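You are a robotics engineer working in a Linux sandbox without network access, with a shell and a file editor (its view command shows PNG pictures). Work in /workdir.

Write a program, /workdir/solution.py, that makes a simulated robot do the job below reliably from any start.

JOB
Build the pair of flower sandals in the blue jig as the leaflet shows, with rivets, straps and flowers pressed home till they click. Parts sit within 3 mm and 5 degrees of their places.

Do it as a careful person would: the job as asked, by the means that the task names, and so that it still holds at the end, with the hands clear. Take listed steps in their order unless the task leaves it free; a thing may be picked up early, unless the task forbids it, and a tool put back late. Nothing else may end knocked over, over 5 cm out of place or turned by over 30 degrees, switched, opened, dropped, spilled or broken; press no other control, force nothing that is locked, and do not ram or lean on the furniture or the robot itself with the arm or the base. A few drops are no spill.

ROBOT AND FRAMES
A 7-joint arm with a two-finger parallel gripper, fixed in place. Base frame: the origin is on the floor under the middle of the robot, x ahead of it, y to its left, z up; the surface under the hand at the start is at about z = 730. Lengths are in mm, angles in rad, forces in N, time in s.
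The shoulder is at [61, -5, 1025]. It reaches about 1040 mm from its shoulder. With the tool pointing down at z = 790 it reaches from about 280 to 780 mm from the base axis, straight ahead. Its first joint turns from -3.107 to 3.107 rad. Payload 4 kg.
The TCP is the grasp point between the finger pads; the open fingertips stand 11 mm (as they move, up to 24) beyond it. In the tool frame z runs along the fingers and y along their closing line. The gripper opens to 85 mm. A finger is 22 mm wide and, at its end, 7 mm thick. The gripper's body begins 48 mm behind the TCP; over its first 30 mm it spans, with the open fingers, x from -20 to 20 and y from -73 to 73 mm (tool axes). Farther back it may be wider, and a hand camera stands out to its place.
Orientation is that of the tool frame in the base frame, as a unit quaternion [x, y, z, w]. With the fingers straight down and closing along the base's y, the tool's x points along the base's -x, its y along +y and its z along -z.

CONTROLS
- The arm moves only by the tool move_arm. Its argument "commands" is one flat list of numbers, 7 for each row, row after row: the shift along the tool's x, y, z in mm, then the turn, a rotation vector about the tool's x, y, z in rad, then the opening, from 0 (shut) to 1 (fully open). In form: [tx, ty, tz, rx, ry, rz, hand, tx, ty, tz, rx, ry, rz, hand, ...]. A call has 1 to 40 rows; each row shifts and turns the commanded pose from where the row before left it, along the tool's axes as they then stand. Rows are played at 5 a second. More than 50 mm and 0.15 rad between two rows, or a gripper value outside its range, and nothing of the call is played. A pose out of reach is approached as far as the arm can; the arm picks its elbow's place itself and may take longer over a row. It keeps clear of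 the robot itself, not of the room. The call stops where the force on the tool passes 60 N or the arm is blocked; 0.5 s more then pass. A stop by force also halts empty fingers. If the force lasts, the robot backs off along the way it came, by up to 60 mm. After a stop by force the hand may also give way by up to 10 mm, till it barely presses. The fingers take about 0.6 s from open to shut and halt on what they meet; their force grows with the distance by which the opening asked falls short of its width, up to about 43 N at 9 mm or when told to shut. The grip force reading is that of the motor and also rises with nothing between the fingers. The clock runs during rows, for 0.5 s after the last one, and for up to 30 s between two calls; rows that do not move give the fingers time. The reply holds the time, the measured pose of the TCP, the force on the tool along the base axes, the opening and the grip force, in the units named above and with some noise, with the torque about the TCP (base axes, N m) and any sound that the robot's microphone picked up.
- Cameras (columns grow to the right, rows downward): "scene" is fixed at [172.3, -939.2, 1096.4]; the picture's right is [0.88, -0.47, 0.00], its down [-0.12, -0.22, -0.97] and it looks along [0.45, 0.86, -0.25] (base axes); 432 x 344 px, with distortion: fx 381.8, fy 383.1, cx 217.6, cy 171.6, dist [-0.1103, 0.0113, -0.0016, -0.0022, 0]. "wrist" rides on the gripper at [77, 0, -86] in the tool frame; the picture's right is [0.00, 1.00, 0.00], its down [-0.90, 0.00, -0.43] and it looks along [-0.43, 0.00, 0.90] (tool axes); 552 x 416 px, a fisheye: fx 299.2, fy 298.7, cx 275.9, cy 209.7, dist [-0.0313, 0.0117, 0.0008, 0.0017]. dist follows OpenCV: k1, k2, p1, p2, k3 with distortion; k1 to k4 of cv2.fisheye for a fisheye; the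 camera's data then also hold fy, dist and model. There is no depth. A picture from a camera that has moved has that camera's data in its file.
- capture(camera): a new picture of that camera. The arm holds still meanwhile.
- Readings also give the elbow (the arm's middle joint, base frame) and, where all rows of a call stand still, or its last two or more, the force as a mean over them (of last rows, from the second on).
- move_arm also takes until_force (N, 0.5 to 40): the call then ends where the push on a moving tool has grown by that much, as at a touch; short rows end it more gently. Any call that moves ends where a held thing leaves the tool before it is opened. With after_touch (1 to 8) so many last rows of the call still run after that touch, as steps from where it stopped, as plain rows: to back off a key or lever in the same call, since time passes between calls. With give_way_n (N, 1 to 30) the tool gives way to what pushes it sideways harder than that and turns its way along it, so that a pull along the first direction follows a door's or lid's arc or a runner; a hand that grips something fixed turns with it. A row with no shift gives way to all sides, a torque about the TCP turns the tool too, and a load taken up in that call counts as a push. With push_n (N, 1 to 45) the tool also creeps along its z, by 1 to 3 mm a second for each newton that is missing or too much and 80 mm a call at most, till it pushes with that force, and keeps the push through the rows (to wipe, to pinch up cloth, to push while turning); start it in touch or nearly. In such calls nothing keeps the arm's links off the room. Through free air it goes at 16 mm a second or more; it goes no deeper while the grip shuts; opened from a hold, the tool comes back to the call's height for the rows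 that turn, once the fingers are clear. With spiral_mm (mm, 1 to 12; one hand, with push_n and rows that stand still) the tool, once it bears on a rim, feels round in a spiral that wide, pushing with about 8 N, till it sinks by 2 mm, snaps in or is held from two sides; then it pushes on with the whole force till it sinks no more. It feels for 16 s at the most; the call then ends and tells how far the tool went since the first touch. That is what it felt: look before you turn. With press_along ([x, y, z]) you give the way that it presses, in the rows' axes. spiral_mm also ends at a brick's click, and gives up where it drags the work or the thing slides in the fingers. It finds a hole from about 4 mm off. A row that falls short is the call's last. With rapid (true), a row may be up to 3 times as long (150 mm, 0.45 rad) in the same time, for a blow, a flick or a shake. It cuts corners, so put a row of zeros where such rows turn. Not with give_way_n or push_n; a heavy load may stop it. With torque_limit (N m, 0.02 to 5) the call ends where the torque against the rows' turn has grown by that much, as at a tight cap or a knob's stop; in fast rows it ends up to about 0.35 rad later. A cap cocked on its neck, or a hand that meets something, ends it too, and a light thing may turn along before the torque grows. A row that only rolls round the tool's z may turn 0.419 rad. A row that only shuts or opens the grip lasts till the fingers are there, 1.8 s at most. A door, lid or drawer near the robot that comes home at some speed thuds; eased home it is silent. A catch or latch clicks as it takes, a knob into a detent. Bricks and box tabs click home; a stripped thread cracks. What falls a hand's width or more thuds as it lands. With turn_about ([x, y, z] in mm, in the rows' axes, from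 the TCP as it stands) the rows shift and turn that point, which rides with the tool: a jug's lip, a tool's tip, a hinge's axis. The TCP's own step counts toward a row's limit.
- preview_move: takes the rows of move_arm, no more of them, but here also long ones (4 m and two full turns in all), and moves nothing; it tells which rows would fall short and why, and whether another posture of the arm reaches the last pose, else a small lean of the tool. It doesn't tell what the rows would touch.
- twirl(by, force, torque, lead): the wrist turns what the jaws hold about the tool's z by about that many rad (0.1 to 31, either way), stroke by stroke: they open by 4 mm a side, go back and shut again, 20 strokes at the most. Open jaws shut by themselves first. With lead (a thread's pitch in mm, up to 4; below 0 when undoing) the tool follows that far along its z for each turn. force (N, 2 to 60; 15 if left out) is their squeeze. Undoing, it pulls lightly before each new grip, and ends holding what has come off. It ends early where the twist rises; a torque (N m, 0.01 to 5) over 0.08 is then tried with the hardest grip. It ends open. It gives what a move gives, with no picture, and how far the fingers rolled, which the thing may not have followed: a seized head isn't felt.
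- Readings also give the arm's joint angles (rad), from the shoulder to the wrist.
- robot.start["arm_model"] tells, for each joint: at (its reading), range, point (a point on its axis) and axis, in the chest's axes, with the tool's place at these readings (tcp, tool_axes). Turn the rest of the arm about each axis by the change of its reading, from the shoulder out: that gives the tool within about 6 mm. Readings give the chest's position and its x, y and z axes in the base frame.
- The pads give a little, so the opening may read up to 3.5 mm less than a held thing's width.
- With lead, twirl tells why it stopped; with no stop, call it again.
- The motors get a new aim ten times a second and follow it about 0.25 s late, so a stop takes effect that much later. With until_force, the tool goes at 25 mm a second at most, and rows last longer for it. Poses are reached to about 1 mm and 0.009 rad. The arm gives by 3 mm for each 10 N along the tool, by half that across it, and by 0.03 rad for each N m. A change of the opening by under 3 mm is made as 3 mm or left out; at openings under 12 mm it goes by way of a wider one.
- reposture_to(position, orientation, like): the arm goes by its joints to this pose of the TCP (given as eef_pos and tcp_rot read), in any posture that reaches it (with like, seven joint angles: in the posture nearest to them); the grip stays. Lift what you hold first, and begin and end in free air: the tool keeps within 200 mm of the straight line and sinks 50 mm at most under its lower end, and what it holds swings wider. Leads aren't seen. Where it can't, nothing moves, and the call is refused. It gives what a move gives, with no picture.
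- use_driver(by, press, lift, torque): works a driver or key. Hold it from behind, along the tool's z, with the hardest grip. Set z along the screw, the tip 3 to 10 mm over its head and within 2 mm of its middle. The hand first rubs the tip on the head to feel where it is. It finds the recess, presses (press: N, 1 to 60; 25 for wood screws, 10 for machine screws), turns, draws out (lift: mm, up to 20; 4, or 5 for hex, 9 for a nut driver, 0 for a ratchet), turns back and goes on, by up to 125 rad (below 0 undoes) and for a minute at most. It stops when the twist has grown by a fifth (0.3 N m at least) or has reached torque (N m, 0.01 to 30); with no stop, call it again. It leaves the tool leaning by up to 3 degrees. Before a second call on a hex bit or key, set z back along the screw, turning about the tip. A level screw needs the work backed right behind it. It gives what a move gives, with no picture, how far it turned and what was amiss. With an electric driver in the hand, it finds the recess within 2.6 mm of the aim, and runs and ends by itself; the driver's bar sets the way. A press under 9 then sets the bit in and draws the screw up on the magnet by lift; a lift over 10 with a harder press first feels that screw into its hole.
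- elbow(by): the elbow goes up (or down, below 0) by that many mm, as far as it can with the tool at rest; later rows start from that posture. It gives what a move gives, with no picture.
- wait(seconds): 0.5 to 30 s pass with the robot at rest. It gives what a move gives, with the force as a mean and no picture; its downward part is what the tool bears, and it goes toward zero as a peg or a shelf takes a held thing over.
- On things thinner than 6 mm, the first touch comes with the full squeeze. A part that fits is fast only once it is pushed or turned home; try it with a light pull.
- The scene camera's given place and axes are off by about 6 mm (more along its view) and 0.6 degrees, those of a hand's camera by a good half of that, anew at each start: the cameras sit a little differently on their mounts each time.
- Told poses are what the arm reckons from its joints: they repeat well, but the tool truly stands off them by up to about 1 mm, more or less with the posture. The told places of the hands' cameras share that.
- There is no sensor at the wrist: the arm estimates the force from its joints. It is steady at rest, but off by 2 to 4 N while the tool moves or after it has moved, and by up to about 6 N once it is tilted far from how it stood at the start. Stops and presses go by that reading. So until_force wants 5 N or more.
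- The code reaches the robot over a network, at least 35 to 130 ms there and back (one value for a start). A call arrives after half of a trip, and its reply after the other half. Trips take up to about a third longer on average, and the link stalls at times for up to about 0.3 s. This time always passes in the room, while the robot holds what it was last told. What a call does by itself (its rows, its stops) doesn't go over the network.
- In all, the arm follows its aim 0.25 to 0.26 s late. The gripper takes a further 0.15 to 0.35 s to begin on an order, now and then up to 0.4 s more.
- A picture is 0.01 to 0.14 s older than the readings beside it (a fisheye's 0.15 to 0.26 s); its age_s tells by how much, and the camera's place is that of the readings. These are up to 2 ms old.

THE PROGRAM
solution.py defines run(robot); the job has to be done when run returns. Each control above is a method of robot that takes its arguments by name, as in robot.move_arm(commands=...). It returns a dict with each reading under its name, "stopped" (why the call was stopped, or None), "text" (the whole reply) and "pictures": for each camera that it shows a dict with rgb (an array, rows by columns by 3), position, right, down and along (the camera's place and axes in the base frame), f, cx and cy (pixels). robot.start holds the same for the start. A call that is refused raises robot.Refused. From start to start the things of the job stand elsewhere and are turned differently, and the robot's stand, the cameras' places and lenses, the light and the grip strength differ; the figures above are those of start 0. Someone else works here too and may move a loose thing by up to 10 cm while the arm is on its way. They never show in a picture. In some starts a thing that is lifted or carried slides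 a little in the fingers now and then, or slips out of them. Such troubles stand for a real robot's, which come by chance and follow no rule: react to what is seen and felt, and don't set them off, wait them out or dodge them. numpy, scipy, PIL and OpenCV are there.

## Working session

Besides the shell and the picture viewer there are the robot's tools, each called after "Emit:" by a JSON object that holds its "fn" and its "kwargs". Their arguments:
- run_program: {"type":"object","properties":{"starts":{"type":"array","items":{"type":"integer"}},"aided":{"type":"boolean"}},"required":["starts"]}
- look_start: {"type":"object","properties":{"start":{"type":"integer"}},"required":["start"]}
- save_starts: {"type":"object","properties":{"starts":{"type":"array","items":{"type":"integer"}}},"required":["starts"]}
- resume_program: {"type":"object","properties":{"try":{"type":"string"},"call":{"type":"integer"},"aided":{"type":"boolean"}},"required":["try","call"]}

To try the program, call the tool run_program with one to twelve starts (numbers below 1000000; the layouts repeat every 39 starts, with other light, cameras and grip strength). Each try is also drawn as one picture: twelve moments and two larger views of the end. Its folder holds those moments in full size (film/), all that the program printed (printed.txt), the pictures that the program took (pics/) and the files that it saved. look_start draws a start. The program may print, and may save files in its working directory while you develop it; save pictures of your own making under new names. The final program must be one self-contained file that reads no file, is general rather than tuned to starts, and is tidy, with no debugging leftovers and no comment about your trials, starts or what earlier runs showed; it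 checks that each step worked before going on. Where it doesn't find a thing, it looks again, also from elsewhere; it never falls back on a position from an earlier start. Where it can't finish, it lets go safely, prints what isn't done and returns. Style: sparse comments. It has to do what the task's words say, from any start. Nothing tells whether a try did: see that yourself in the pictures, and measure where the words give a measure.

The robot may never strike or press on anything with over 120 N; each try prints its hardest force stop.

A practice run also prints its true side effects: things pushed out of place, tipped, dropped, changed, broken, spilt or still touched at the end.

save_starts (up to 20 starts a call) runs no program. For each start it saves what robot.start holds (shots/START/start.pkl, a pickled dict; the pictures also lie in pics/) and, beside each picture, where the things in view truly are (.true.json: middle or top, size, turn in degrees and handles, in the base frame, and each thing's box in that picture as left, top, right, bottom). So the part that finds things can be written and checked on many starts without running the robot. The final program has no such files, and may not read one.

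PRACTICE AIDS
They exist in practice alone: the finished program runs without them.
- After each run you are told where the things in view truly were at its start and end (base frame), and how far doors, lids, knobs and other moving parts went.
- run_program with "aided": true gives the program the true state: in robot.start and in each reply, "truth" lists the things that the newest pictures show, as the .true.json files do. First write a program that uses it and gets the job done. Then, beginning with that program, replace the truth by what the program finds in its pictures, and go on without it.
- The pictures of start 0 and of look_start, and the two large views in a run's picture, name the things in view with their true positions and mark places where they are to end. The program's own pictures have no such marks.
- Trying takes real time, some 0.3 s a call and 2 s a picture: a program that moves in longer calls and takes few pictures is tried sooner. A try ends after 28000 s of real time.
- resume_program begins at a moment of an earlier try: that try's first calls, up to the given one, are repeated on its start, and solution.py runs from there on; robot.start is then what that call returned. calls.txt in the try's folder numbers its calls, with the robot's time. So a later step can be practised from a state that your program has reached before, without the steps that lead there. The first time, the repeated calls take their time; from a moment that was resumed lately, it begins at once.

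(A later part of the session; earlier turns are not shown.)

```bash
cd /workdir && cat src/i_plan.py
```

```text
# ---------------------------------------------------------------- grasps and regrasps

WIDE_GAP, TIGHT_GAP = 8.0, 4.0


class Grasps:
    """The ways to hold a part: tool poses in its frame, with their widths and how poor each is."""

    def __init__(self, key):
        kind, points = KINDS[key[0]], MESHES[key].surface[::len(MESHES[key].surface) // 1500 + 1]
        spins = range(0, 360, 30) if kind.turns in (0, 6) else (0,)
        rows = []
        for (x, half, low, high), lean in itertools.product(kind.patches, range(-180, 180, 10 if kind.clicks and len(spins) == 1 else 15)):
            patch = box_points((x - half, x + half), (0, 0), (low, high), 9)[::-1]
            span = min(high - low, 14)
            for yaw, slide in itertools.product((0, 180), (0, -4, 4, -8, 8)):
                base = shift(x, 0, (low + high) / 2) @ turn(EY, lean) @ hand_pose((slide, 0, 0), yaw)
                on_pad, around = apply(inv(base), patch), apply(inv(base), points)
                for depth in np.arange(on_pad[:, 2].min() + 2.5, on_pad[:, 2].max() + 3, span / 6):
                    covered = np.mean((np.abs(on_pad[:, 0]) < 10.5) & (on_pad[:, 2] < depth) & (on_pad[:, 2] > depth - 36))
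                    between = around[(np.abs(around[:, 0]) < 11) & (around[:, 2] < depth) & (around[:, 2] > depth - 38), 1]
                    if covered * (high - low) < 2.4 or len(between) < 10:
                        continue
                    width = kind.width or np.ptp(between) + 0.4
                    offset = shift(0, 0 if kind.width else (between.max() + between.min()) / 2, depth - fingertip(width))
                    if width < 66 and not self.fouls(apply(inv(offset), around), width):
                        poor = 2.5 * max(0, 1 - covered * (high - low) / span) ** 2 + (slide / 10) ** 2 + 0.4 * (x != kind.patches[0][0])
                        rows += [(turn(EZ, spin) @ base @ offset, width, poor) for spin in spins]
        self.poses, self.widths, self.poor = (np.array(c) for c in zip(*rows))

    @staticmethod
    def fouls(P, width):
        x, y, z = np.abs(P[:, 0]), np.abs(P[:, 1]), P[:, 2]
        return np.any((z < -68) | ((z < -42) & (x < -13 - 0.9 * z)) | ((z < fingertip(width) - 40) & (x < 21) & (y > width / 2 - 7)))


grasps_of = functools.cache(Grasps)


@dataclasses.dataclass
class Move:
    """One pick and put. The target is the part's pose at the end: in the jig if final, else on the board."""
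    grasp: np.ndarray
    width: float
    gap: float
    target: np.ndarray
    final: bool = False
    rough: bool = False


def spans(Q, cells, shape):
    """The least and greatest y of the points between the pads, for each place of the fingertips on a 2 mm grid."""
    ends = []
    for sign in (-1, 1):
        most = np.full(shape, -999.0)
        np.maximum.at(most, tuple(cells.T), sign * Q[:, 1])
        ends.append(sign * np.maximum.accumulate(ndimage.maximum_filter1d(most, 11, axis=0), axis=1))
    return ends


def pinches(Q):
    """Where the pads can close on the points Q, given in the tool's axes: rows of x, y, depth, width and cost."""
    origin = Q[:, [0, 2]].min(0) - (16, 4)
    cells = ((Q[:, [0, 2]] - origin) / 2).astype(int)
    shape = cells.max(0) + (8, 3)
    x, depth = np.meshgrid(*(o + 2 * np.arange(n) + d for o, n, d in zip(origin, shape, (1, 2))), indexing='ij')
    whole, left, right = (spans(Q[m], cells[m], shape) for m in (slice(None), Q[:, 1] < 0, Q[:, 1] >= 0))
    rows = []
    for (low, high), allowed, extra in ((whole, True, 0), *((wall, right[0] - left[1] > 25, 0.5) for wall in (left, right))):
        width = high - low
        change = ndimage.maximum_filter(width, (5, 3)) - ndimage.minimum_filter(width, (5, 3))
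        good = allowed & (width > 2.5) & (width < 72) & (change < 6) & (depth < origin[1] + 40)
        cost = extra + change / 4 + np.maximum(width - 38, 0) / 15 + (x / 20) ** 2 + np.maximum(0, 3 - (depth - origin[1] - 4) / 7)
        rows.append(np.stack([x, (low + high) / 2, depth, width, cost], -1)[good])
    return np.vstack(rows)


class Planner:
    REGRASP = 4.0

    def __init__(self, kin, table, part, shunned=()):
        self.kin, self.part, self.room, self.shunned = kin, part, Room(table, part), shunned
        self.grasps = grasps_of(part.key)
        self.poor = self.grasps.poor.copy()
        for G in shunned:
            self.poor += 3 * (np.abs(self.grasps.poses[:, :3, :3] - G[:3, :3]).max((1, 2)) < 0.1) * (
                np.linalg.norm(self.grasps.poses[:, :3, 3] - G[:3, 3], axis=1) < 10)

    def effort(self, T, among, steepest=68, lift=30):
        """What each grasp costs with the part at T (infinite where it can't be had), and the gap that it leaves."""
        cost, gaps = np.full(len(self.poor), np.inf), np.full(len(self.poor), TIGHT_GAP)
        index = np.flatnonzero(among)
        tools = T @ self.grasps.poses[index]
        pitch, roll = np.degrees(np.arccos(np.clip(-tools[:, 2, 2], -1, 1))), np.abs(tools[:, 2, 1])
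        keep = (pitch < steepest) & (roll < 0.36)
        index, tools, extra = index[keep], tools[keep], ((pitch / 50) ** 3 + 8 * roll ** 2)[keep]
        if len(index):
            extra += np.maximum(self.kin.postures(tools)[1], self.kin.postures(shift(z=lift) @ tools)[1])
            keep = np.isfinite(extra)
            index, tools, extra = index[keep], tools[keep], extra[keep]
        for k in range(0, len(index), 300):
            i, t, e = index[k:k + 300], tools[k:k + 300], extra[k:k + 300]
            fits = self.room.hand(t, self.grasps.widths[i], TIGHT_GAP) > 0.7
            i, t, e = i[fits], t[fits], e[fits]
            roomy = self.room.hand(t, self.grasps.widths[i], WIDE_GAP + 1) > 0.7
            cost[i], gaps[i] = e + 0.8 * ~roomy, np.where(roomy, WIDE_GAP, TIGHT_GAP)
        return cost, gaps

    def into_jig(self, goal, among):
        """The cost of each grasp at the goal, and which of the goal's look-alike poses it takes."""
        kind = self.part.kind
        poses = [goal @ turn(EZ, a) for a in np.linspace(0, 360, kind.turns or 12, endpoint=False)]
        costs = []
        for T in poses:
            tools = T @ self.grasps.poses
            facing = tools[:, :3, 0] @ goal[:3, 0]
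            cost = self.effort(shift(z=kind.short) @ T, among & ((facing > 0.4) | (len(poses) < 3)), 33)[0]
            costs.append(cost + 12 * (1 + tools[:, 2, 2]) + 0.7 * (1 - facing))
        return np.min(costs, 0), [poses[k] for k in np.argmin(costs, 0)]

    def stages(self, count):
        mesh, table = self.part.mesh, self.room.table
        for xy in self.room.spots(mesh.radius, (self.part.centre + table.origin) / 2, self.kin.shoulder, count):
            for rest, yaw in itertools.product(self.part.kind.rests, range(0, 360, 30)):
                T = shift(*xy, table.board) @ turn(EZ, yaw) @ grounded(mesh, turn(EY, -rest))
                if self.room.part(mesh, T) > -0.5:
                    yield T

    def plan(self, goal, direct=True):
        """The first move of the cheapest way to the goal, or None."""
        everything = np.ones(len(self.poor), bool)
        here, gaps = self.effort(self.part.pose, everything)
        here += self.poor
        if not np.isfinite(here).any():
            return None
        last, goals = self.into_jig(goal, everything)
        k = np.argmin(here + last)
        best, move = (here + last)[k] if direct else np.inf, Move(self.grasps.poses[k], self.grasps.widths[k], gaps[k], goals[k], True)
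        for count in (2, 6):
            if best < self.REGRASP + 1 or (count > 2 and np.isfinite(best)):
                break
            stages = list(self.stages(count))
            if not stages:
                break
            there = np.array([self.effort(T, everything)[0] for T in stages])
            onward = last
            for _ in range(3):
                value = np.min(there + self.poor + onward, 1) + self.REGRASP
                onward = np.minimum(last, np.min(there + value[:, None], 0))
            total = here + there + value[:, None]
            s, k = np.unravel_index(total.argmin(), total.shape)
            if total[s, k] < best:
                best, move = total[s, k], Move(self.grasps.poses[k], self.grasps.widths[k], gaps[k], stages[s], False)
        return move if np.isfinite(best) else None

    def holds(self):
        """Ways to take the part however it lies, the best for each way of the hand: (cost, grasp, width)."""
        part = self.part
        P = apply(part.pose, part.mesh.surface[::len(part.mesh.surface) // 4000 + 1])
        found = []
        for yaw, pitch in itertools.product(range(0, 360, 10), (-30, -15, -6, 0, 6, 15, 25, 35, 45, 58)):
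            base = hand_pose(part.centre, yaw, pitch)
            Q = apply(inv(base), P)
            rows = pinches(Q)
            rows = rows[np.argsort(rows[:, 4])[:400]]
            if not len(rows):
                continue
            tools = np.array([base @ shift(x, y, depth - fingertip(width)) for x, y, depth, width, _ in rows])
            cost = rows[:, 4] + (pitch / 45) ** 2 + np.maximum(self.kin.postures(tools)[1], self.kin.postures(shift(z=30) @ tools)[1])
            index = np.flatnonzero(np.isfinite(cost))
            index = index[self.room.hand(tools[index], rows[index, 3], TIGHT_GAP) > 0.7]
            for k in sorted(index, key=cost.__getitem__)[:1]:
                G = inv(part.pose) @ tools[k]
                if not Grasps.fouls(apply(inv(tools[k]), P), max(rows[k, 3], 40)):
                    found.append((cost[k] + 2 * sum(apart(G, S)[1] < 25 for S in self.shunned), G, rows[k, 3]))
        return sorted(found, key=lambda hold: hold[0])[:30]

    def set_aside(self, holds):
        """The cheapest move onto the bare board with one of the holds, which leaves the part as level as may be."""
        part, table = self.part, self.room.table
        w, targets, costs = part.to_rest(), [], []
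        for xy in self.room.spots(part.mesh.radius, (part.centre + table.origin) / 2, self.kin.shoulder, 3):
            for share, yaw in itertools.product((1, 0.8, 0.6, 0.4, 0), range(0, 360, 30)):
                targets.append(shift(*xy, table.board) @ grounded(part.mesh, turn(EZ, yaw) @ part.turned(share * w)))
                costs.append(((1 - share) * np.linalg.norm(w) / 0.5) ** 2 - min(self.room.part(part.mesh, targets[-1]), 0))
        best, move = np.inf, None
        for cost, G, width in holds if targets else []:
            tools = np.array(targets) @ G
            drop = np.maximum(0, 0.7 - self.room.hand(tools, width, TIGHT_GAP))
            tools[:, 2, 3] += drop
            total = cost + np.array(costs) + drop / 4 + 3 * (1 + tools[:, 2, 2]) + self.kin.postures(tools)[1]
            k = total.argmin()
            if total[k] < best:
                best, move = total[k], Move(G, width, TIGHT_GAP, shift(z=drop[k]) @ targets[k], rough=True)
        return move

    def ease(self, P):
        """How handy a place is for a part made of the points P."""
        table = self.room.table
        reach = np.linalg.norm(P[:, :2].mean(0) - self.kin.shoulder[:2])
        return (min(self.free[table.cell(P)].min(), 20) / 8 + table.even_under(P)
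                - max(0, reach - 600) / 40 - max(0, 380 - reach) / 30)

    def free(self):
        """The distance to the nearest thing that stands on the bench."""
        return cv2.distanceTransform((self.room.heights - self.room.table.ground < 1).astype(np.uint8), cv2.DIST_L2, 5)

    def ways(self):
        """The shifts that bring the part to a handier place, the best first."""
        part, table = self.part, self.room.table
        P = apply(part.pose, part.mesh.surface[::len(part.mesh.surface) // 600 + 1])
        sunk, near = np.min(P[:, 2] - table.ground[table.cell(P)]), self.free[table.cell(P)].min()
        ways = []
        for way in map(bearing, range(0, 360, 15)):
            if np.min(P[:, 2] - table.ground[table.cell(P + 8 * way)]) > sunk - 2.5:
                for length in np.arange(10, 30 + 1.7 * part.mesh.radius, 10):
                    there = P + length * way
                    if self.free[table.cell(there)].min() < min(near, 5) or there[:, 0].mean() < table.origin[0] + BOARD[0] + 30:
                        break
                    ways.append((self.ease(there) - self.ease(P) - length / 150, length * way))
        return [way for gain, way in sorted(ways, key=lambda w: -w[0])[:40] if gain > 0.2]

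    def touches(self):
        """Poses of the shut fingertips on top of the part, and their costs."""
        part = self.part
        top = apply(part.pose, part.mesh.V)
        top = top[top[:, 2] > top[:, 2].max() - 1]
        points = (apply(part.pose, [(x, 0, LAYER) for x in (-54, -20, 0, 20, 56)]) if part.key[1]
                  else [top.mean(0), (top.mean(0) + top[top[:, 0].argmin()]) / 2])
        return [(hand_pose(p, yaw, pitch) @ shift(x, 0, -fingertip(0)),
                 (pitch / 30) ** 2 + abs(x) / 10 + np.linalg.norm((p - part.centre)[:2]) / (60 if part.key[1] else 1))
                for p in points for yaw in range(0, 360, 10) for pitch in (-30, -15, -6, 0, 6, 15, 25, 35, 45, 55, 62)
                for x in ((-8, 0, 8) if abs(pitch) < 10 else [11 * np.sign(pitch)])]

    def hooks(self, way, opening):
        """Poses of the fingertips low behind the part, and their costs."""
        table, found = self.room.table, []
        room, start = Room(table), np.r_[self.part.centre[:2], table.board + 2.8]
        for yaw, pitch in itertools.product((0, 15, -15, 30, -30), (0, 12, 24, 34, 44)):
            over = hand_pose(start, heading(-way) + yaw, pitch) @ shift(11, 0, -fingertip(opening))
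            tools = np.array([shift(*-d * unit(way)) @ over for d in range(0, 120, 2)])
            clear = ndimage.minimum_filter1d(room.hand(tools, opening, 0), 5) > 1.5
            if clear.any():
                found.append((tools[clear.argmax()], (pitch / 30) ** 2 + (yaw / 20) ** 2))
        return found

    def pull(self, hooked):
        """A pose of the fingertips behind or on the part, their opening and a way to draw it, or None."""
        opening = 0.45 * self.part.mesh.radius * hooked
        for way in self.ways():
            starts = self.hooks(way, opening) if hooked else self.touches
            if not starts:
                continue
            tools, cost = map(np.array, zip(*starts))
            cost += self.kin.postures(shift(z=15) @ tools)[1] + self.kin.postures(shift(*way) @ tools)[1]
            for share in np.linspace(0, 1, 9):
                index = np.flatnonzero(np.isfinite(cost))
                cost[index[self.room.hand(shift(*share * way) @ tools[index], opening, 0) < 1.5]] = np.inf
            if np.isfinite(cost.min()):
                return tools[cost.argmin()], opening, way
        return None
```

```bash
cd /workdir && cat src/h_see.py src/g_table.py
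```

```text
# ---------------------------------------------------------------- finding things

NO_COLOUR = (0, -1)


def find_jig(view, low, high, cell, yaws=(0,)):
    """The jig as one view shows it, or None."""
    relief = Relief([view], low, high, cell)
    matches = relief.matches(Template(JIG, np.eye(4), count=150), JIG_TOP, np.ones(relief.xy.shape[:2], bool), 0.15, 3, yaws)
    fits = [Fit(JIG, T, [view], [6, 6, 8, 0.015, 0.015, 0.03], (6, 5, 4, 3, 2, 1.5, 1.2, 1)) for _, T in matches]
    best = max(fits, key=lambda f: f.score, default=None)
    return best if best and best.score > 0.42 and best.share > 0.5 else None


def calibrate(lens, views, jig):
    """Finds the lens's error from views of the jig, whose height is known; returns the jig's pose."""
    place = jig[:3, 3]
    seen = [(v, f) for v in views if (f := find_jig(v, place[:2] - 125, place[:2] + 125, 2, [heading(jig[:3, 0])]))]
    if len(seen) < 4:
        return None
    x = np.r_[np.zeros(6), place, heading(jig[:3, 0])]
    for _ in range(3):
        terms = []
        for view, found in seen:
            doubt = 3 * np.linalg.inv(found.info + 1e-6 * np.eye(6)) + np.diag([0.3, 0.3, 0.3, 0.002, 0.002, 0.002]) ** 2
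            terms.append((view.tool @ lens.mount, inv(view.camera) @ found.pose, np.linalg.cholesky(np.linalg.inv(doubt)).T))

        def residuals(x):
            error, J = nudge(np.eye(4), x[:6]), shift(*x[6:9]) @ turn(EZ, x[9])
            misses = [root @ gap(J, told @ error @ local) for told, local, root in terms]
            return np.concatenate([*misses, x[:6] / [5, 5, 6, 0.006, 0.006, 0.006], [(x[8] - place[2]) / 0.1]])

        x = least_squares(residuals, x, loss='soft_l1', f_scale=2, x_scale='jac').x
        lens.error, jig = nudge(np.eye(4), x[:6]), shift(*x[6:9]) @ turn(EZ, x[9])
        seen = [(v, Fit(JIG, jig, [v], [2, 2, 2, 0.01, 0.01, 0.01], (3, 2, 1.2, 1))) for v, _ in seen]
    return jig if np.median([f.score for _, f in seen]) > 0.45 else None


def best_views(views, p, count=3):
    """The views that show the point p best."""
    around = p + 12 * np.vstack([np.eye(3)[:2], -np.eye(3)[:2]])
    merit = [v.shows(v.project(around)).mean() * unit(v.eye - p)[2] / np.linalg.norm(v.eye - p) for v in views]
    order = np.argsort(merit)[::-1][:count]
    return [views[k] for k in order if merit[k] > 0.4 * merit[order[0]]]


def colour_of(mesh, T, views):
    """The green and blue shares, against red, of the part's upper faces; glare only raises them."""
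    A, B, C = (apply(T, mesh.V[mesh.tris[:, k]]) for k in range(3))
    area, P = cross(B - A, C - A)[:, 2], (A + B + C) / 3
    total = np.cumsum(np.maximum(area, 0))
    P = P[np.searchsorted(total, (np.arange(40) + 0.5) / 40 * total[-1])]
    shares = []
    for view in views:
        uv = view.project(P)
        keep = view.shows(uv) & ~mesh.hides(apply(inv(T), view.eye), apply(inv(T), P))
        if keep.sum() > 8:
            rgb = view.sample(uv[keep]) + 1
            shares.append(np.median(rgb[:, 1:] / rgb[:, :1], axis=0))
    return np.min(shares, axis=0) if shares else NO_COLOUR


def colour_fits(name, green, blue):
    yellow = green - blue
    if name in ('cushion', 'toe strap'):
        return green < 0.82 and yellow < 0.15
    if name in ('outsole', 'instep strap'):
        return green > 0.76 and blue > 0.52 and yellow < 0.3
    return green > 0.55 and yellow > {'rivet': 0.25, 'midsole': 0.2, 'heel strap': 0}.get(name, 0.1)


@functools.cache
def templates(key, thorough):
    """The part as it usually lies and, if thorough, in all other ways."""
    mesh, kind = MESHES[key], KINDS[key[0]]
    tilts = [(rest, 0) for rest in kind.rests if rest >= 0] + {'heel strap': [(0, 0)], 'flower': [(55, 0), (55, 30)]}.get(key[0], [])
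    if thorough and key[1]:
        tilts += [(14, spin) for spin in (0, 90, 180, 270)] + [(28, 90), (28, 270)]
    elif thorough:
        tilts += [(back, spin) for back in range(22, 181, 22) for spin in
                  np.linspace(0, 360 / (kind.turns or 360), int(14 * np.sin(np.radians(back)) / (kind.turns or 99)) + 1, endpoint=False)]
    return [Template(mesh, grounded(mesh, turn(EY, -back) @ turn(EZ, spin)), 360 if back else 360 / (kind.turns or 360),
                     100 if key[1] else 60) for back, spin in tilts]


def judge(key, T, views, spread, sigmas=(3, 2, 1.5, 1.2), screens=(), off_colour=0.7):
    """The part fitted from T; its evidence is the length of outline found beyond what chance gives, weighed by colour."""
    mesh = MESHES[key]
    fit = Fit(mesh, T, views, spread, sigmas, screens=screens)
    green, blue = colour_of(mesh, fit.pose, views)
    trust = (fit.share > 0.35) * (1 if colour_fits(key[0], green, blue) else off_colour)
    overturned = tilt(fit.pose) > max(KINDS[key[0]].rests[0] + 35, 90)
    trust *= (0.9 if overturned else 1) * (0.8 if len(views) < 2 else 1)
    tone = {'outsole': 1.1 - green + blue, 'midsole': 0.55 + green - blue}.get(key[0], 1)
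    return Part(key, fit.pose, trust * min(fit.score, fit.weakest + 0.11), (trust * fit.score - 0.35) * fit.length * tone)


def improved(table, part, judged):
    """The best fit that is reached by starting anew from nearby poses; lying flat is given up only for a clear gain."""
    best = part
    for _ in range(3):
        new = max(map(judged, best.nearby()), key=lambda p: p.score)
        if new.score < best.score + 0.015:
            break
        best = new
    return best if best.score > part.score + 0.1 * table.lies_flat(part) else part


def refit(table, part, views):
    """The loose part as close views show it, or None if it isn't there."""
    screens = table.screens(part.centre, part)
    spread = [4, 4, 3, 0.15, 0.15, 0.15]
    seen = max((judge(part.key, part.pose, views, spread, (*wide, 3, 2, 1.5, 1.2, 1, 1), screens) for wide in ((), (7, 5))),
               key=lambda p: p.score)
    if seen.score > 0.3 and not (table.lies_flat(part) and table.lies_flat(seen)):
        seen = improved(table, seen, lambda T: judge(part.key, T, views, spread, (5, 4, 3, 2, 1.5, 1.2, 1, 1), screens))
    if table.lies_flat(seen, 0.25):
        T = seen.turned(seen.to_rest())
        above = apply(T, part.mesh.V)[:, 2].min() - table.ground[table.cell(seen.centre)]
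        rests = abs(above) < 3
        spread = [2, 2, 0.1 if rests else 2, 0.002, 0.002, 0.05]
        level = judge(part.key, shift(z=-0.6 * above * rests) @ T, views, spread, (2, 1.5, 1.2, 1), screens)
        seen = level if level.score > seen.score - (0.08 if rests else 0.03) else seen
    last = Fit(part.mesh, seen.pose, views[-1:], spread, (1,), screens=screens)
    return seen if seen.score > part.kind.least_score and (last.score > 0.25 or last.share < 0.35) else None


def spread_out(matches, each):
    """The poses of the best matches in each square of the bench."""
    counts = collections.Counter()
    for _, T in matches:
        square = tuple(T[:2, 3] // 90)
        counts[square] += 1
        if counts[square] <= each:
            yield T


def detect(table, views, low, high, keys, thorough):
    """The missing parts of the given kinds that the views show between two corners."""
    low, high = np.maximum(low, table.origin[:2] + (-275, -580)), np.minimum(high, table.origin[:2] + (140, 580))
    if not keys or np.any(high - low < 10):
        return []
    relief = Relief(views, low - 70, high + 70)
    inside = np.all((relief.xy >= low) & (relief.xy <= high), axis=2)
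    taken = cv2.dilate(table.heights(table.ground), np.ones((3, 3), np.uint8))
    under = taken[table.cell(relief.xy)]
    taken = np.maximum(taken, cv2.erode(table.fixed, np.ones((5, 5), np.uint8)))
    on_board = np.abs(under - table.board) < 1
    floors = [(table.board, on_board), (table.board - 5, ndimage.minimum_filter(under, 9) < table.board - 1)]
    floors += [(z, np.abs(under - z - 1.5) < 3.6) for z in (table.board + LAYER, *(table.origin[2] + LAYER * np.arange(4)))]

    def can_lie(mesh, T, slack):
        P = apply(T, mesh.surface[::len(mesh.surface) // 300 + 1])
        above = P[:, 2] - taken[table.cell(P)]
        return np.mean(above < -slack) < 0.2 and above.min() < slack + 2

    def judged(key, T):
        near = best_views(views, apply(T, MESHES[key].centre))
        spread = [4, 4, 4, 0.2, 0.2, 0.2] if thorough else [4, 4, 3, 0.1, 0.1, 0.2] if KINDS[key[0]].turns else [4, 4, 2, 0.03, 0.03, 0.01]
        part = judge(key, T, near, spread, off_colour=0.7 * bool(key[1])) if len(near) > thorough else None
        return part if part and can_lie(part.mesh, part.pose, 4) else Part(key, T)

    candidates = []
    for key in keys:
        count = KINDS[key[0]].count
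        matches = [match for template in templates(key, thorough)
                   for floor, allowed in floors + [(table.board + 8, on_board)] * (key[0] == 'cushion')
                   for match in relief.matches(template, floor, allowed & inside, *((0.28, 60) if thorough else (0.4, 4 * count + 4)))
                   if can_lie(template.mesh, match[1], 8)]
        matches.sort(key=lambda m: -m[0])
        first = 30 if thorough else 8 * count + 4
        starts = [T for _, T in matches[:first]] + list(spread_out(matches[first:], 8 * thorough))
        parts = sorted((judged(key, T) for T in starts), key=lambda p: -p.score)
        candidates += [improved(table, p, functools.partial(judged, key))
                       if 0.3 < p.score < 0.66 and k < 2 * count + 6 * thorough else p for k, p in enumerate(parts)]
    found = []
    for part in sorted(candidates, key=lambda p: -p.evidence):
        least = max(part.kind.least_score, 0.46) + 0.07 * (thorough and part.mesh.radius < 20)
        if (part.score > least and table.missing(part.key, found) and not table.has_twin(part, found) and not table.mistaken(part)
                and can_lie(part.mesh, part.pose, 3)):
            found.append(part)
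            for d in ((0, 0, 4), (2, 0, 4), (-2, 0, 4), (0, 2, 4), (0, -2, 4)):
                table.paint(taken, part.mesh, shift(*d) @ part.pose)
    return found


def take_stock(table, views, low, high, wanted):
    """Forgets the loose parts that the views show to be gone, and adds the missing ones that they show.

    The wanted kinds are also looked for in unusual poses."""
    for part in list(table.loose):
        near = best_views(views, part.centre)
        if near and np.all((part.centre[:2] > low) & (part.centre[:2] < high)):
            fit = Fit(part.mesh, part.pose, near, [2, 2, 2, 0.05, 0.05, 0.05], (2, 1.5), screens=table.screens(part.centre, part))
            if fit.share > 0.6 and fit.weakest < part.kind.least_score - 0.12:
                table.loose.remove(part)
                table.mistakes.append(part)
    for thorough, keys in ((False, MESHES), (True, wanted)):
        for part in detect(table, views, low, high, [key for key in keys if table.missing(key)], thorough):
            if thorough or part.score > 0.62 or table.lies_flat(part):
                table.loose.insert(0 if part.score > 0.6 else len(table.loose), part)


# ---------------------------------------------------------------- the bench

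class Table:
    """The fixed things, the jig and the parts, and the heights that they make up."""
    LOW, HIGH = np.array([-480, -720]), np.array([320, 720])

    def __init__(self, jig):
        self.origin, self.jig = jig[:3, 3].copy(), jig
        self.loose, self.fitted, self.mistakes = [], [], []
        self.board, self.bench = self.origin[2] + BOARD_Z, self.origin[2] + BENCH_Z
        x, y = np.meshgrid(*(np.arange(a, b) for a, b in zip(self.LOW, self.HIGH)), indexing='ij')
        z = np.where((x >= BOARD[0]) & (x <= BOARD[1] + 12) & (abs(y) <= BOARD[2]), BOARD_Z, BENCH_Z)
        self.ground = (z + self.origin[2]).astype(np.float32)
        z[(x >= BOARD[1] - 1) & (z == BOARD_Z)] += 16
        z[(abs(x - BLOCK[0]) < 5) & (abs(abs(y) - BLOCK[1]) < 9)] += 26
        z[np.hypot(x - PEG[0], abs(y) - PEG[1]) < 10.5] += 8
        z[np.hypot(x - PEG[0], abs(y) - PEG[1]) < 4] += 5
        z += np.clip((x - 148) * 3.5, 0, np.where(abs(y) < 380, 330, 70))
        z[y > 595], z[y < -590] = 500, 0
        self.fixed = (z + self.origin[2]).astype(np.float32)

    def cell(self, P):
        ij = np.clip(P[..., :2] - (self.origin[:2] + self.LOW - 0.5), 0, self.HIGH - self.LOW - 1).astype(np.int32)
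        return ij[..., 0], ij[..., 1]

    def paint(self, heights, mesh, T):
        P = apply(T, mesh.surface)
        P = P[np.argsort(P[:, 2])]
        heights[self.cell(P)] = np.maximum(heights[self.cell(P)], P[:, 2])

    def heights(self, base, without=None):
        heights = base.copy()
        self.paint(heights, JIG, self.jig)
        for part in self.loose + self.fitted:
            if part is not without:
                self.paint(heights, part.mesh, part.pose)
        return heights

    def even_under(self, P):
        levels = self.ground[self.cell(P[:, None] + 2 * np.vstack([np.eye(3)[:2], -np.eye(3)[:2]]))]
        return np.ptp(levels) < 1

    def lies_flat(self, part, within=0.12):
        return self.even_under(apply(part.pose, part.mesh.V)) and np.linalg.norm(part.to_rest()) < within

    def screens(self, place, without=None):
        """The parts that may hide something at the place."""
        return [(p.mesh, p.pose) for p in self.loose + self.fitted
                if p is not without and np.linalg.norm(p.centre - place) < p.mesh.radius + 70]

    def move_jig(self, jig):
        for part in self.fitted:
            part.pose = jig @ inv(self.jig) @ part.pose
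        self.jig = jig

    def missing(self, key, found=()):
        return sum(p.key == key for p in (*self.loose, *self.fitted, *found)) < KINDS[key[0]].count

    def has_twin(self, part, found=()):
        return any(p.key == part.key and np.linalg.norm(p.centre - part.centre) < max(9, 0.6 * part.mesh.radius)
                   for p in (*self.loose, *self.fitted, *found))

    def mistaken(self, part):
        """Whether a closer look has too often not found such a part at this place."""
        return sum(p.key == part.key and np.linalg.norm(p.centre - part.centre) < 6 for p in self.mistakes) > (4 if part.score > 0.62 else 1)


@functools.cache
def hand_points():
    """Points on the hand as (place, share of the half width, share of the gap, share of the fingertip), fingers first."""
    def grid(xs, ys, zs):
        return list(itertools.product(xs, ys, zs))

    fingers, body = [], []
    for s in (1, -1):
        for out in (0, 1 / 3, 2 / 3, 1):
            fingers += [(x, s * 7.5 * out, z, s, s * out, 1) for x, _, z in
                        grid((-11, -5.5, 0, 5.5, 11), [0], [0]) + grid((-11, 11), [0], (-5, -11, -18, -25, -32, -39))]
        fingers += [(x, s * y, z, s, s, 1) for x, _, z in grid((-8, -3, 3, 8), [0], (-7, -14, -22, -32)) for y in [min(14, 9.5 - z / 4)]]
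        fingers += [(x, s * y, z, s, s, 1) for x, y, z in grid((-14, -7, 0, 7, 14), (0, 7, 14, 21), [-42])]
        body += [(x, s * y, z, s, s, 1) for x, y, z in grid((-14, 0, 14), (0, 13, 27), [-54])]
        body += [(x, s * y, z, s / 2, s / 2, 0) for x, y, z in grid((-18, 0, 18), (0, 16, 32, 48), (-48, -62, -76))]
    fixed = [(*xy, z) for z in np.arange(-74, -330, -17) for xy in circle(43, n=16)]
    fixed += grid((55, 70, 85, 100), (-16, 0, 16), (-78, -98, -118)) + grid((55, 70, 86), np.linspace(-45, 45, 7), (-142, -160, -178, -196))
    return np.array(fingers + body + [(*p, 0, 0, 0) for p in fixed], np.float32), len(fingers)


class Room:
    """Tests poses of the hand and of parts against the heights."""

    def __init__(self, table, without=None):
        self.table, self.heights = table, table.heights(table.fixed, without)
        self.near = cv2.dilate(self.heights, np.ones((3, 3), np.uint8))
        self.wide = cv2.dilate(self.heights, cv2.getStructuringElement(cv2.MORPH_ELLIPSE, (19, 19)))

    def hand(self, T, width, gap, roomy=False):
        """How high the hand clears things at each pose T, while it closes by gap a side to width."""
        table, n = hand_points()
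        width = np.broadcast_to(width, len(T)).astype(np.float32)
        P = np.repeat(table[None, :, :3], len(T), 0)
        P[..., 1] += width[:, None] / 2 * table[:, 3] + gap * table[:, 4]
        P[..., 2] += fingertip(width)[:, None] * table[:, 5]
        P = P @ T[:, :3, :3].swapaxes(1, 2).astype(np.float32) + T[:, None, :3, 3].astype(np.float32)
        fingers = P[:, :n, 2] - (self.wide if roomy else self.near)[self.table.cell(P[:, :n])]
        return np.minimum(fingers.min(1), (P[:, n:, 2] - self.wide[self.table.cell(P[:, n:])]).min(1) - 4)

    def part(self, mesh, T):
        """How high a part clears things at each pose T."""
        P = mesh.surface[::len(mesh.surface) // 400 + 1] @ T[..., :3, :3].swapaxes(-1, -2) + T[..., None, :3, 3]
        return np.min(P[..., 2] - self.wide[self.table.cell(P)], -1)

    def spots(self, radius, near, shoulder, count):
        """Bare places on the board, within easy reach."""
        table = self.table
        bare = cv2.distanceTransform((np.abs(self.heights - table.board) < 0.5).astype(np.uint8), cv2.DIST_L2, 5)[::5, ::5]
        xy = np.stack(np.meshgrid(*(np.arange(a, b, 5) for a, b in zip(table.LOW, table.HIGH)), indexing='ij'), -1) + table.origin[:2]
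        reach = np.linalg.norm(xy - shoulder[:2], axis=2)
        merit = (np.minimum(bare - radius, 55) - 0.03 * np.linalg.norm(xy - near[:2], axis=2)
                 - 0.25 * np.maximum(np.abs(reach - 520) - 40, 0))
        merit[bare < 0.5 * radius + 12] = -np.inf
        found = []
        while len(found) < count and np.isfinite(merit.max()):
            found.append(xy[np.unravel_index(merit.argmax(), merit.shape)])
            merit[np.linalg.norm(xy - found[-1], axis=2) < 90] = -np.inf
        return found
```

```bash
cd /workdir && cat src/a_geom.py src/e_parts.py
```

```text
"""Builds the pair of flower sandals in the jig, guided by the hand camera."""
import collections
import contextlib
import copy
import dataclasses
import functools
import itertools

import cv2
import numpy as np
from scipy import ndimage
from scipy.interpolate import CubicSpline
from scipy.optimize import least_squares
from scipy.spatial.transform import Rotation

EX, EY, EZ = np.eye(3)


# ---------------------------------------------------------------- poses

def unit(v):
    v = np.asarray(v, float)
    return v / np.maximum(np.linalg.norm(v, axis=-1, keepdims=True), 1e-12)


def cross(a, b):
    return a[..., [1, 2, 0]] * b[..., [2, 0, 1]] - a[..., [2, 0, 1]] * b[..., [1, 2, 0]]


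def rotation(w):
    angle = np.sqrt(np.dot(w, w))
    if angle < 1e-12:
        return np.eye(3)
    x, y, z = np.asarray(w) / angle
    K = np.array([[0, -z, y], [z, 0, -x], [-y, x, 0]])
    return np.eye(3) + np.sin(angle) * K + (1 - np.cos(angle)) * K @ K


def rotations(axis, angles):
    K = np.cross(np.eye(3), axis)
    angles = np.asarray(angles, float)[..., None, None]
    return np.eye(3) + np.sin(angles) * K + (1 - np.cos(angles)) * (K @ K)


def rotvec(R):
    return Rotation.from_matrix(R).as_rotvec()


def pose(p=(0, 0, 0), R=None):
    T = np.eye(4)
    T[:3, 3] = p
    if R is not None:
        T[:3, :3] = R
    return T


def shift(x=0.0, y=0.0, z=0.0):
    return pose((x, y, z))


def turn(axis, degrees):
    return pose(R=rotation(np.radians(degrees) * np.asarray(axis, float)))


def inv(T):
    return pose(-T[:3, :3].T @ T[:3, 3], T[:3, :3].T)


def apply(T, P):
    return np.asarray(P, float) @ T[:3, :3].T + T[:3, 3]


def nudge(T, d):
    """T shifted by d[:3] and turned about its own origin by d[3:], in outer axes."""
    return pose(T[:3, 3] + d[:3], rotation(d[3:]) @ T[:3, :3])


def gap(A, B):
    """The nudge that takes A to B."""
    return np.r_[B[:3, 3] - A[:3, 3], rotvec(B[:3, :3] @ A[:3, :3].T)]


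def apart(A, B):
    d = gap(A, B)
    return np.linalg.norm(d[:3]), np.degrees(np.linalg.norm(d[3:]))


def divided(poses, length, angle):
    """Steps along straight lines from the first pose through the others."""
    steps = []
    for A, B in zip(poses, poses[1:]):
        d = gap(A, B)
        n = int(np.ceil(max(np.linalg.norm(d[:3]) / length, np.linalg.norm(d[3:]) / angle, 1e-6)))
        steps += [nudge(A, d * (k + 1) / n) for k in range(n)]
    return steps


def heading(v):
    return np.degrees(np.arctan2(v[1], v[0]))


def tilt(T):
    return np.degrees(np.arccos(np.clip(T[2, 2], -1, 1)))


def bearing(degrees):
    return np.array([np.cos(np.radians(degrees)), np.sin(np.radians(degrees)), 0.0])


# ---------------------------------------------------------------- the kit
# Part frames: x toward the toe, y to the left, z up, origin underneath. Side is +1 left, -1 right.

SOLE = np.array([
    (-62.9, 0.8), (-59.9, -11.1), (-50.4, -19.0), (-38.6, -22.6), (-26.3, -23.3), (-14.0, -21.2), (-1.8, -21.2),
    (9.8, -25.8), (21.4, -29.7), (33.8, -30.6), (46.0, -29.0), (57.9, -25.5), (67.2, -17.6), (69.8, -5.4),
    (66.0, 6.2), (57.3, 15.1), (47.3, 22.3), (36.3, 27.8), (24.2, 30.2), (11.9, 28.7), (-0.2, 26.1),
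    (-12.4, 24.6), (-24.8, 24.5), (-37.1, 23.1), (-48.9, 19.6), (-59.0, 12.4)])
RIM = np.array([
    (-65.6, 35.1), (-52.5, 24.8), (-36.2, 21.0), (-19.7, 19.1), (-3.0, 17.2), (13.6, 14.9), (30.2, 14.1),
    (46.8, 16.1), (62.0, 23.2), (68.8, 38.0), (64.9, 54.1), (52.9, 65.8), (38.7, 74.7), (22.8, 79.2),
    (6.1, 78.0), (-10.5, 75.8), (-27.1, 74.1), (-43.6, 71.5), (-59.1, 65.2), (-68.1, 51.6)])
POCKET = (-3.2, 46.8)
POST = 36.8
LAYER = 8.0
# x, y, half the distance between the two slots, their length
SLOTS = {'heel strap': (-32.9, 0.0, 17.2, 12.9), 'instep strap': (-3.0, 2.0, 17.2, 14.8),
         'toe strap': (30.9, -1.6, 22.9, 16.8)}
# The fixed things, from the middle of the jig's top.
JIG_TOP = 753.0
BOARD_Z, BENCH_Z = -14.0, -23.0
BOARD = (-256, 120, 442)
BLOCK = (-141.5, 370)
PEG = (-200.2, 55)
YELLOW, PINK = np.array([1, 0, -1]), np.array([1, -1, 0])


def sole_mesh(kind, side):
    solids, holes = [prism(mirrored(smooth(SOLE, 64), side), 0, LAYER)], []
    for x, top in ((-POST, 32), (POST, 28)):
        if kind == 'outsole':
            solids.append(lathe([(4, LAYER), (4, top - 1.5), (3, top)], (x, 0), 12))
        else:
            holes.append(circle(4.45, (x, 0), 12))
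    if kind == 'footbed':
        holes += [rectangle(x, side * y + s * half, length, 4) for x, y, half, length in SLOTS.values() for s in (1, -1)]
    return Mesh(solids, 2.5, [ring(hole, LAYER) for hole in holes])


def midsole_face(side):
    """From close by, the yellow face inside its teal border is what stands out."""
    outline = mirrored(smooth(SOLE, 64), side)
    face = [(outline - 1.85 * normals(outline))[::-1], circle(4.75, (-POST, 0), 16), circle(4.75, (POST, 0), 16)]
    return Mesh([prism(outline, 0, LAYER)], 2.0, [ring(loop, LAYER) for loop in face], YELLOW, only_marks=True)


def jig_mesh():
    solids = [prism(rectangle(0, 0, 173.7, 193.1), BOARD_Z, 0)]
    for side in (1, -1):
        inner = mirrored(smooth(RIM, 56), side)
        outer = inner + 2.7 * normals(inner)
        solids.append(([ring(outer, 0), ring(outer, 4.3), ring(inner, 4.3), ring(inner, 0)], False))
    return Mesh(solids, 3.0)


def band(path, low, high, order):
    n = 1.68 * normals(path, False)
    corners = [np.c_[path + s * n, edge] for s, edge in ((-1, low), (-1, high), (1, high), (1, low))]
    return np.stack(corners, 1)[..., order], True


def tabs(half, width, height):
    return [([ring(rectangle(0, s * half, width - 1.4, 2.4), 0), ring(rectangle(0, s * half, width, 3.36), 1.5),
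              ring(rectangle(0, s * half, width, 3.36), height)], True) for s in (1, -1)]


def arch_mesh(profile, tab, widths, extra=(), tint=None):
    profile = np.array(profile)
    path = smooth(np.vstack([profile, profile[-2::-1] * (-1, 1)]), 23, False)
    width = np.interp(path[:, 1], (8, path[:, 1].max()), widths)
    return Mesh([band(path, -width / 2, width / 2, [2, 0, 1]), *tabs(profile[0, 0], tab, 8), *extra], tint=tint)


def heel_mesh():
    profile = np.array([(6, 17.25), (-1, 17.25), (-7.9, 17.0), (-14.9, 15.2), (-21.9, 10.0), (-25.7, 0)])
    path = smooth(np.vstack([profile, profile[-2::-1] * (1, -1)]), 21, False)
    return Mesh([band(path, np.full(21, 26.0), np.full(21, 39.5), [0, 1, 2]), *tabs(17.25, 11.6, 26)])


def flower_mesh():
    star = circle(1, n=24) * np.tile([13.8, 11.7, 9.9, 11.7], 6)[:, None]
    hub, heart = prism(circle(4.5, n=12), 0, 3.5), lathe([(4.7, 9.3), (4.2, 10.8), (2, 12)], n=12)
    return Mesh([hub, prism(star, 3.5, 9.3), heart], 1.5, tint=YELLOW)


JIG = jig_mesh()
MESHES = {(kind, side): sole_mesh(kind, side) for kind in ('outsole', 'midsole', 'footbed') for side in (1, -1)}
MESHES.update({(kind, 0): mesh for kind, mesh in {
    'cushion': Mesh([prism(circle(14.5, n=28), 0, 4)], 2.5, [ring(circle(4.6, n=12), 4)], PINK),
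    'rivet': Mesh([lathe([(4.2, 5), (4.2, 0), (7.7, 0), (7.7, 6.2), (5, 7.4), (2, 8)])], 1.5, tint=YELLOW),
    'heel strap': heel_mesh(),
    'instep strap': arch_mesh([(17.25, 8), (17.1, 15), (16, 26), (12.8, 36.9), (7.3, 43.3), (0, 44.6)], 14.1, (13.5, 16.3)),
    'toe strap': arch_mesh([(22.9, 8), (22.5, 14), (20.3, 21.9), (15.2, 28.1), (7.9, 31), (0, 31.7)], 15.8, (15, 19),
                           [lathe([(2, 33.4), (2, 37.5)], n=8)], PINK),
    'flower': flower_mesh()}.items()})
CLOSE_UPS = {**MESHES, **{('midsole', side): midsole_face(side) for side in (1, -1)}}


@dataclasses.dataclass
class Kind:
    """What is known about a sort of part."""
    count: int
    patches: list           # where the pads may take it: x, half length, z low, z high
    entry: float            # the height over its seat at which it meets the work
    press: tuple            # the height and the opening of the fingertips that press it home
    short: float = 1.5      # the height over its seat at which it is let go
    rests: tuple = (0,)     # how it can lie: degrees tilted back about y
    turns: int = 1          # how many turns about z look alike; 0 if round
    squash: float = 0.0     # how much narrower it gets in the grip
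    clicks: bool = True
    clasped: bool = False   # it has no top to press on, and is pushed home in the grip
    width: float = None
    least_score: float = 0.5
    spins: tuple = (0,)     # the degrees by which it may have rolled between the fingers


SOLE_PATCHES = [(-12, 6, 0, 8), (-28, 6, 0, 8), (27, 6, 0, 8)]
KINDS = {
    'outsole': Kind(1, SOLE_PATCHES, 4.3, (LAYER, 0), 3, squash=11, clicks=False),
    'midsole': Kind(1, SOLE_PATCHES, 24, (LAYER, 0), squash=6, clicks=False),
    'footbed': Kind(1, SOLE_PATCHES, 16, (LAYER, 0), clicks=False),
    'cushion': Kind(2, [(0, 1, 0, 4)], 8, (4, 14), 1.8, turns=0, clicks=False, width=29),
    'rivet': Kind(4, [(0, 1, 0, 6.5)], 4, (8, 0), turns=0, width=15.9),
    'heel strap': Kind(2, [(0, 5.5, 6, 36)], 8, (21, 50), rests=(50,), clasped=True, width=38.6, least_score=0.46),
    'instep strap': Kind(2, [(0, 6.5, 0, 18)], 8, (46.3, 0), rests=(86, -86, 0), turns=2, width=37.6, least_score=0.43),
    'toe strap': Kind(2, [(0, 7, 0, 15)], 8, (37.5, 0), rests=(86, -86, 0), turns=2, width=49.1, least_score=0.43),
    'flower': Kind(2, [(0, 1, 3.5, 9.3)], 4.1, (12, 0), turns=6, width=24.8, spins=(0, 12, -12, 24, -24))}


def grounded(mesh, T):
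    """The mesh turned as in T, with its middle over the origin and its lowest point at that level."""
    return shift(*-apply(T, mesh.centre)[:2], -apply(T, mesh.V)[:, 2].min()) @ T


class Part:
    def __init__(self, key, T, score=0.0, evidence=0.0):
        self.key, self.pose, self.score, self.evidence = key, T, score, evidence
        self.name, self.kind, self.mesh, self.close_up = key[0], KINDS[key[0]], MESHES[key], CLOSE_UPS[key]
        self.inspected = self.retried = False

    @property
    def centre(self):
        return apply(self.pose, self.mesh.centre)

    def turned(self, w):
        """Its pose after the turn w about its middle."""
        return shift(*self.centre) @ pose(R=rotation(w)) @ shift(*-self.centre) @ self.pose

    def nearby(self):
        return [self.turned(0.2 * axis) for axis in (EX, -EX, EY, -EY, EZ, -EZ)] + [shift(z=z) @ self.pose for z in (-7, 7)]

    def to_rest(self):
        """The least turn that lays it in one of the ways that it can lie."""
        up = max((self.pose[:3, :3] @ turn(EY, rest)[:3, 2] for rest in self.kind.rests), key=lambda v: v[2])
        return unit(cross(up, EZ) + 1e-9 * EX) * np.arccos(np.clip(up[2], -1, 1))

    def misfit(self, seat):
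        """How far it is from the seat: sideways and upward in mm, tilted and turned in degrees."""
        T, turns = inv(seat) @ self.pose, self.kind.turns
        turned = ((heading(T[:3, 0]) * turns + 180) % 360 - 180) / max(turns, 1)
        return np.hypot(T[0, 3], T[1, 3]), T[2, 3], tilt(T), abs(turned)

    def is_over(self, seat):
        aside, high, tilted, turned = self.misfit(seat)
        return aside < 3.2 and -4 < high < self.kind.entry + 2 and tilted < 9 and turned < 3.8
```

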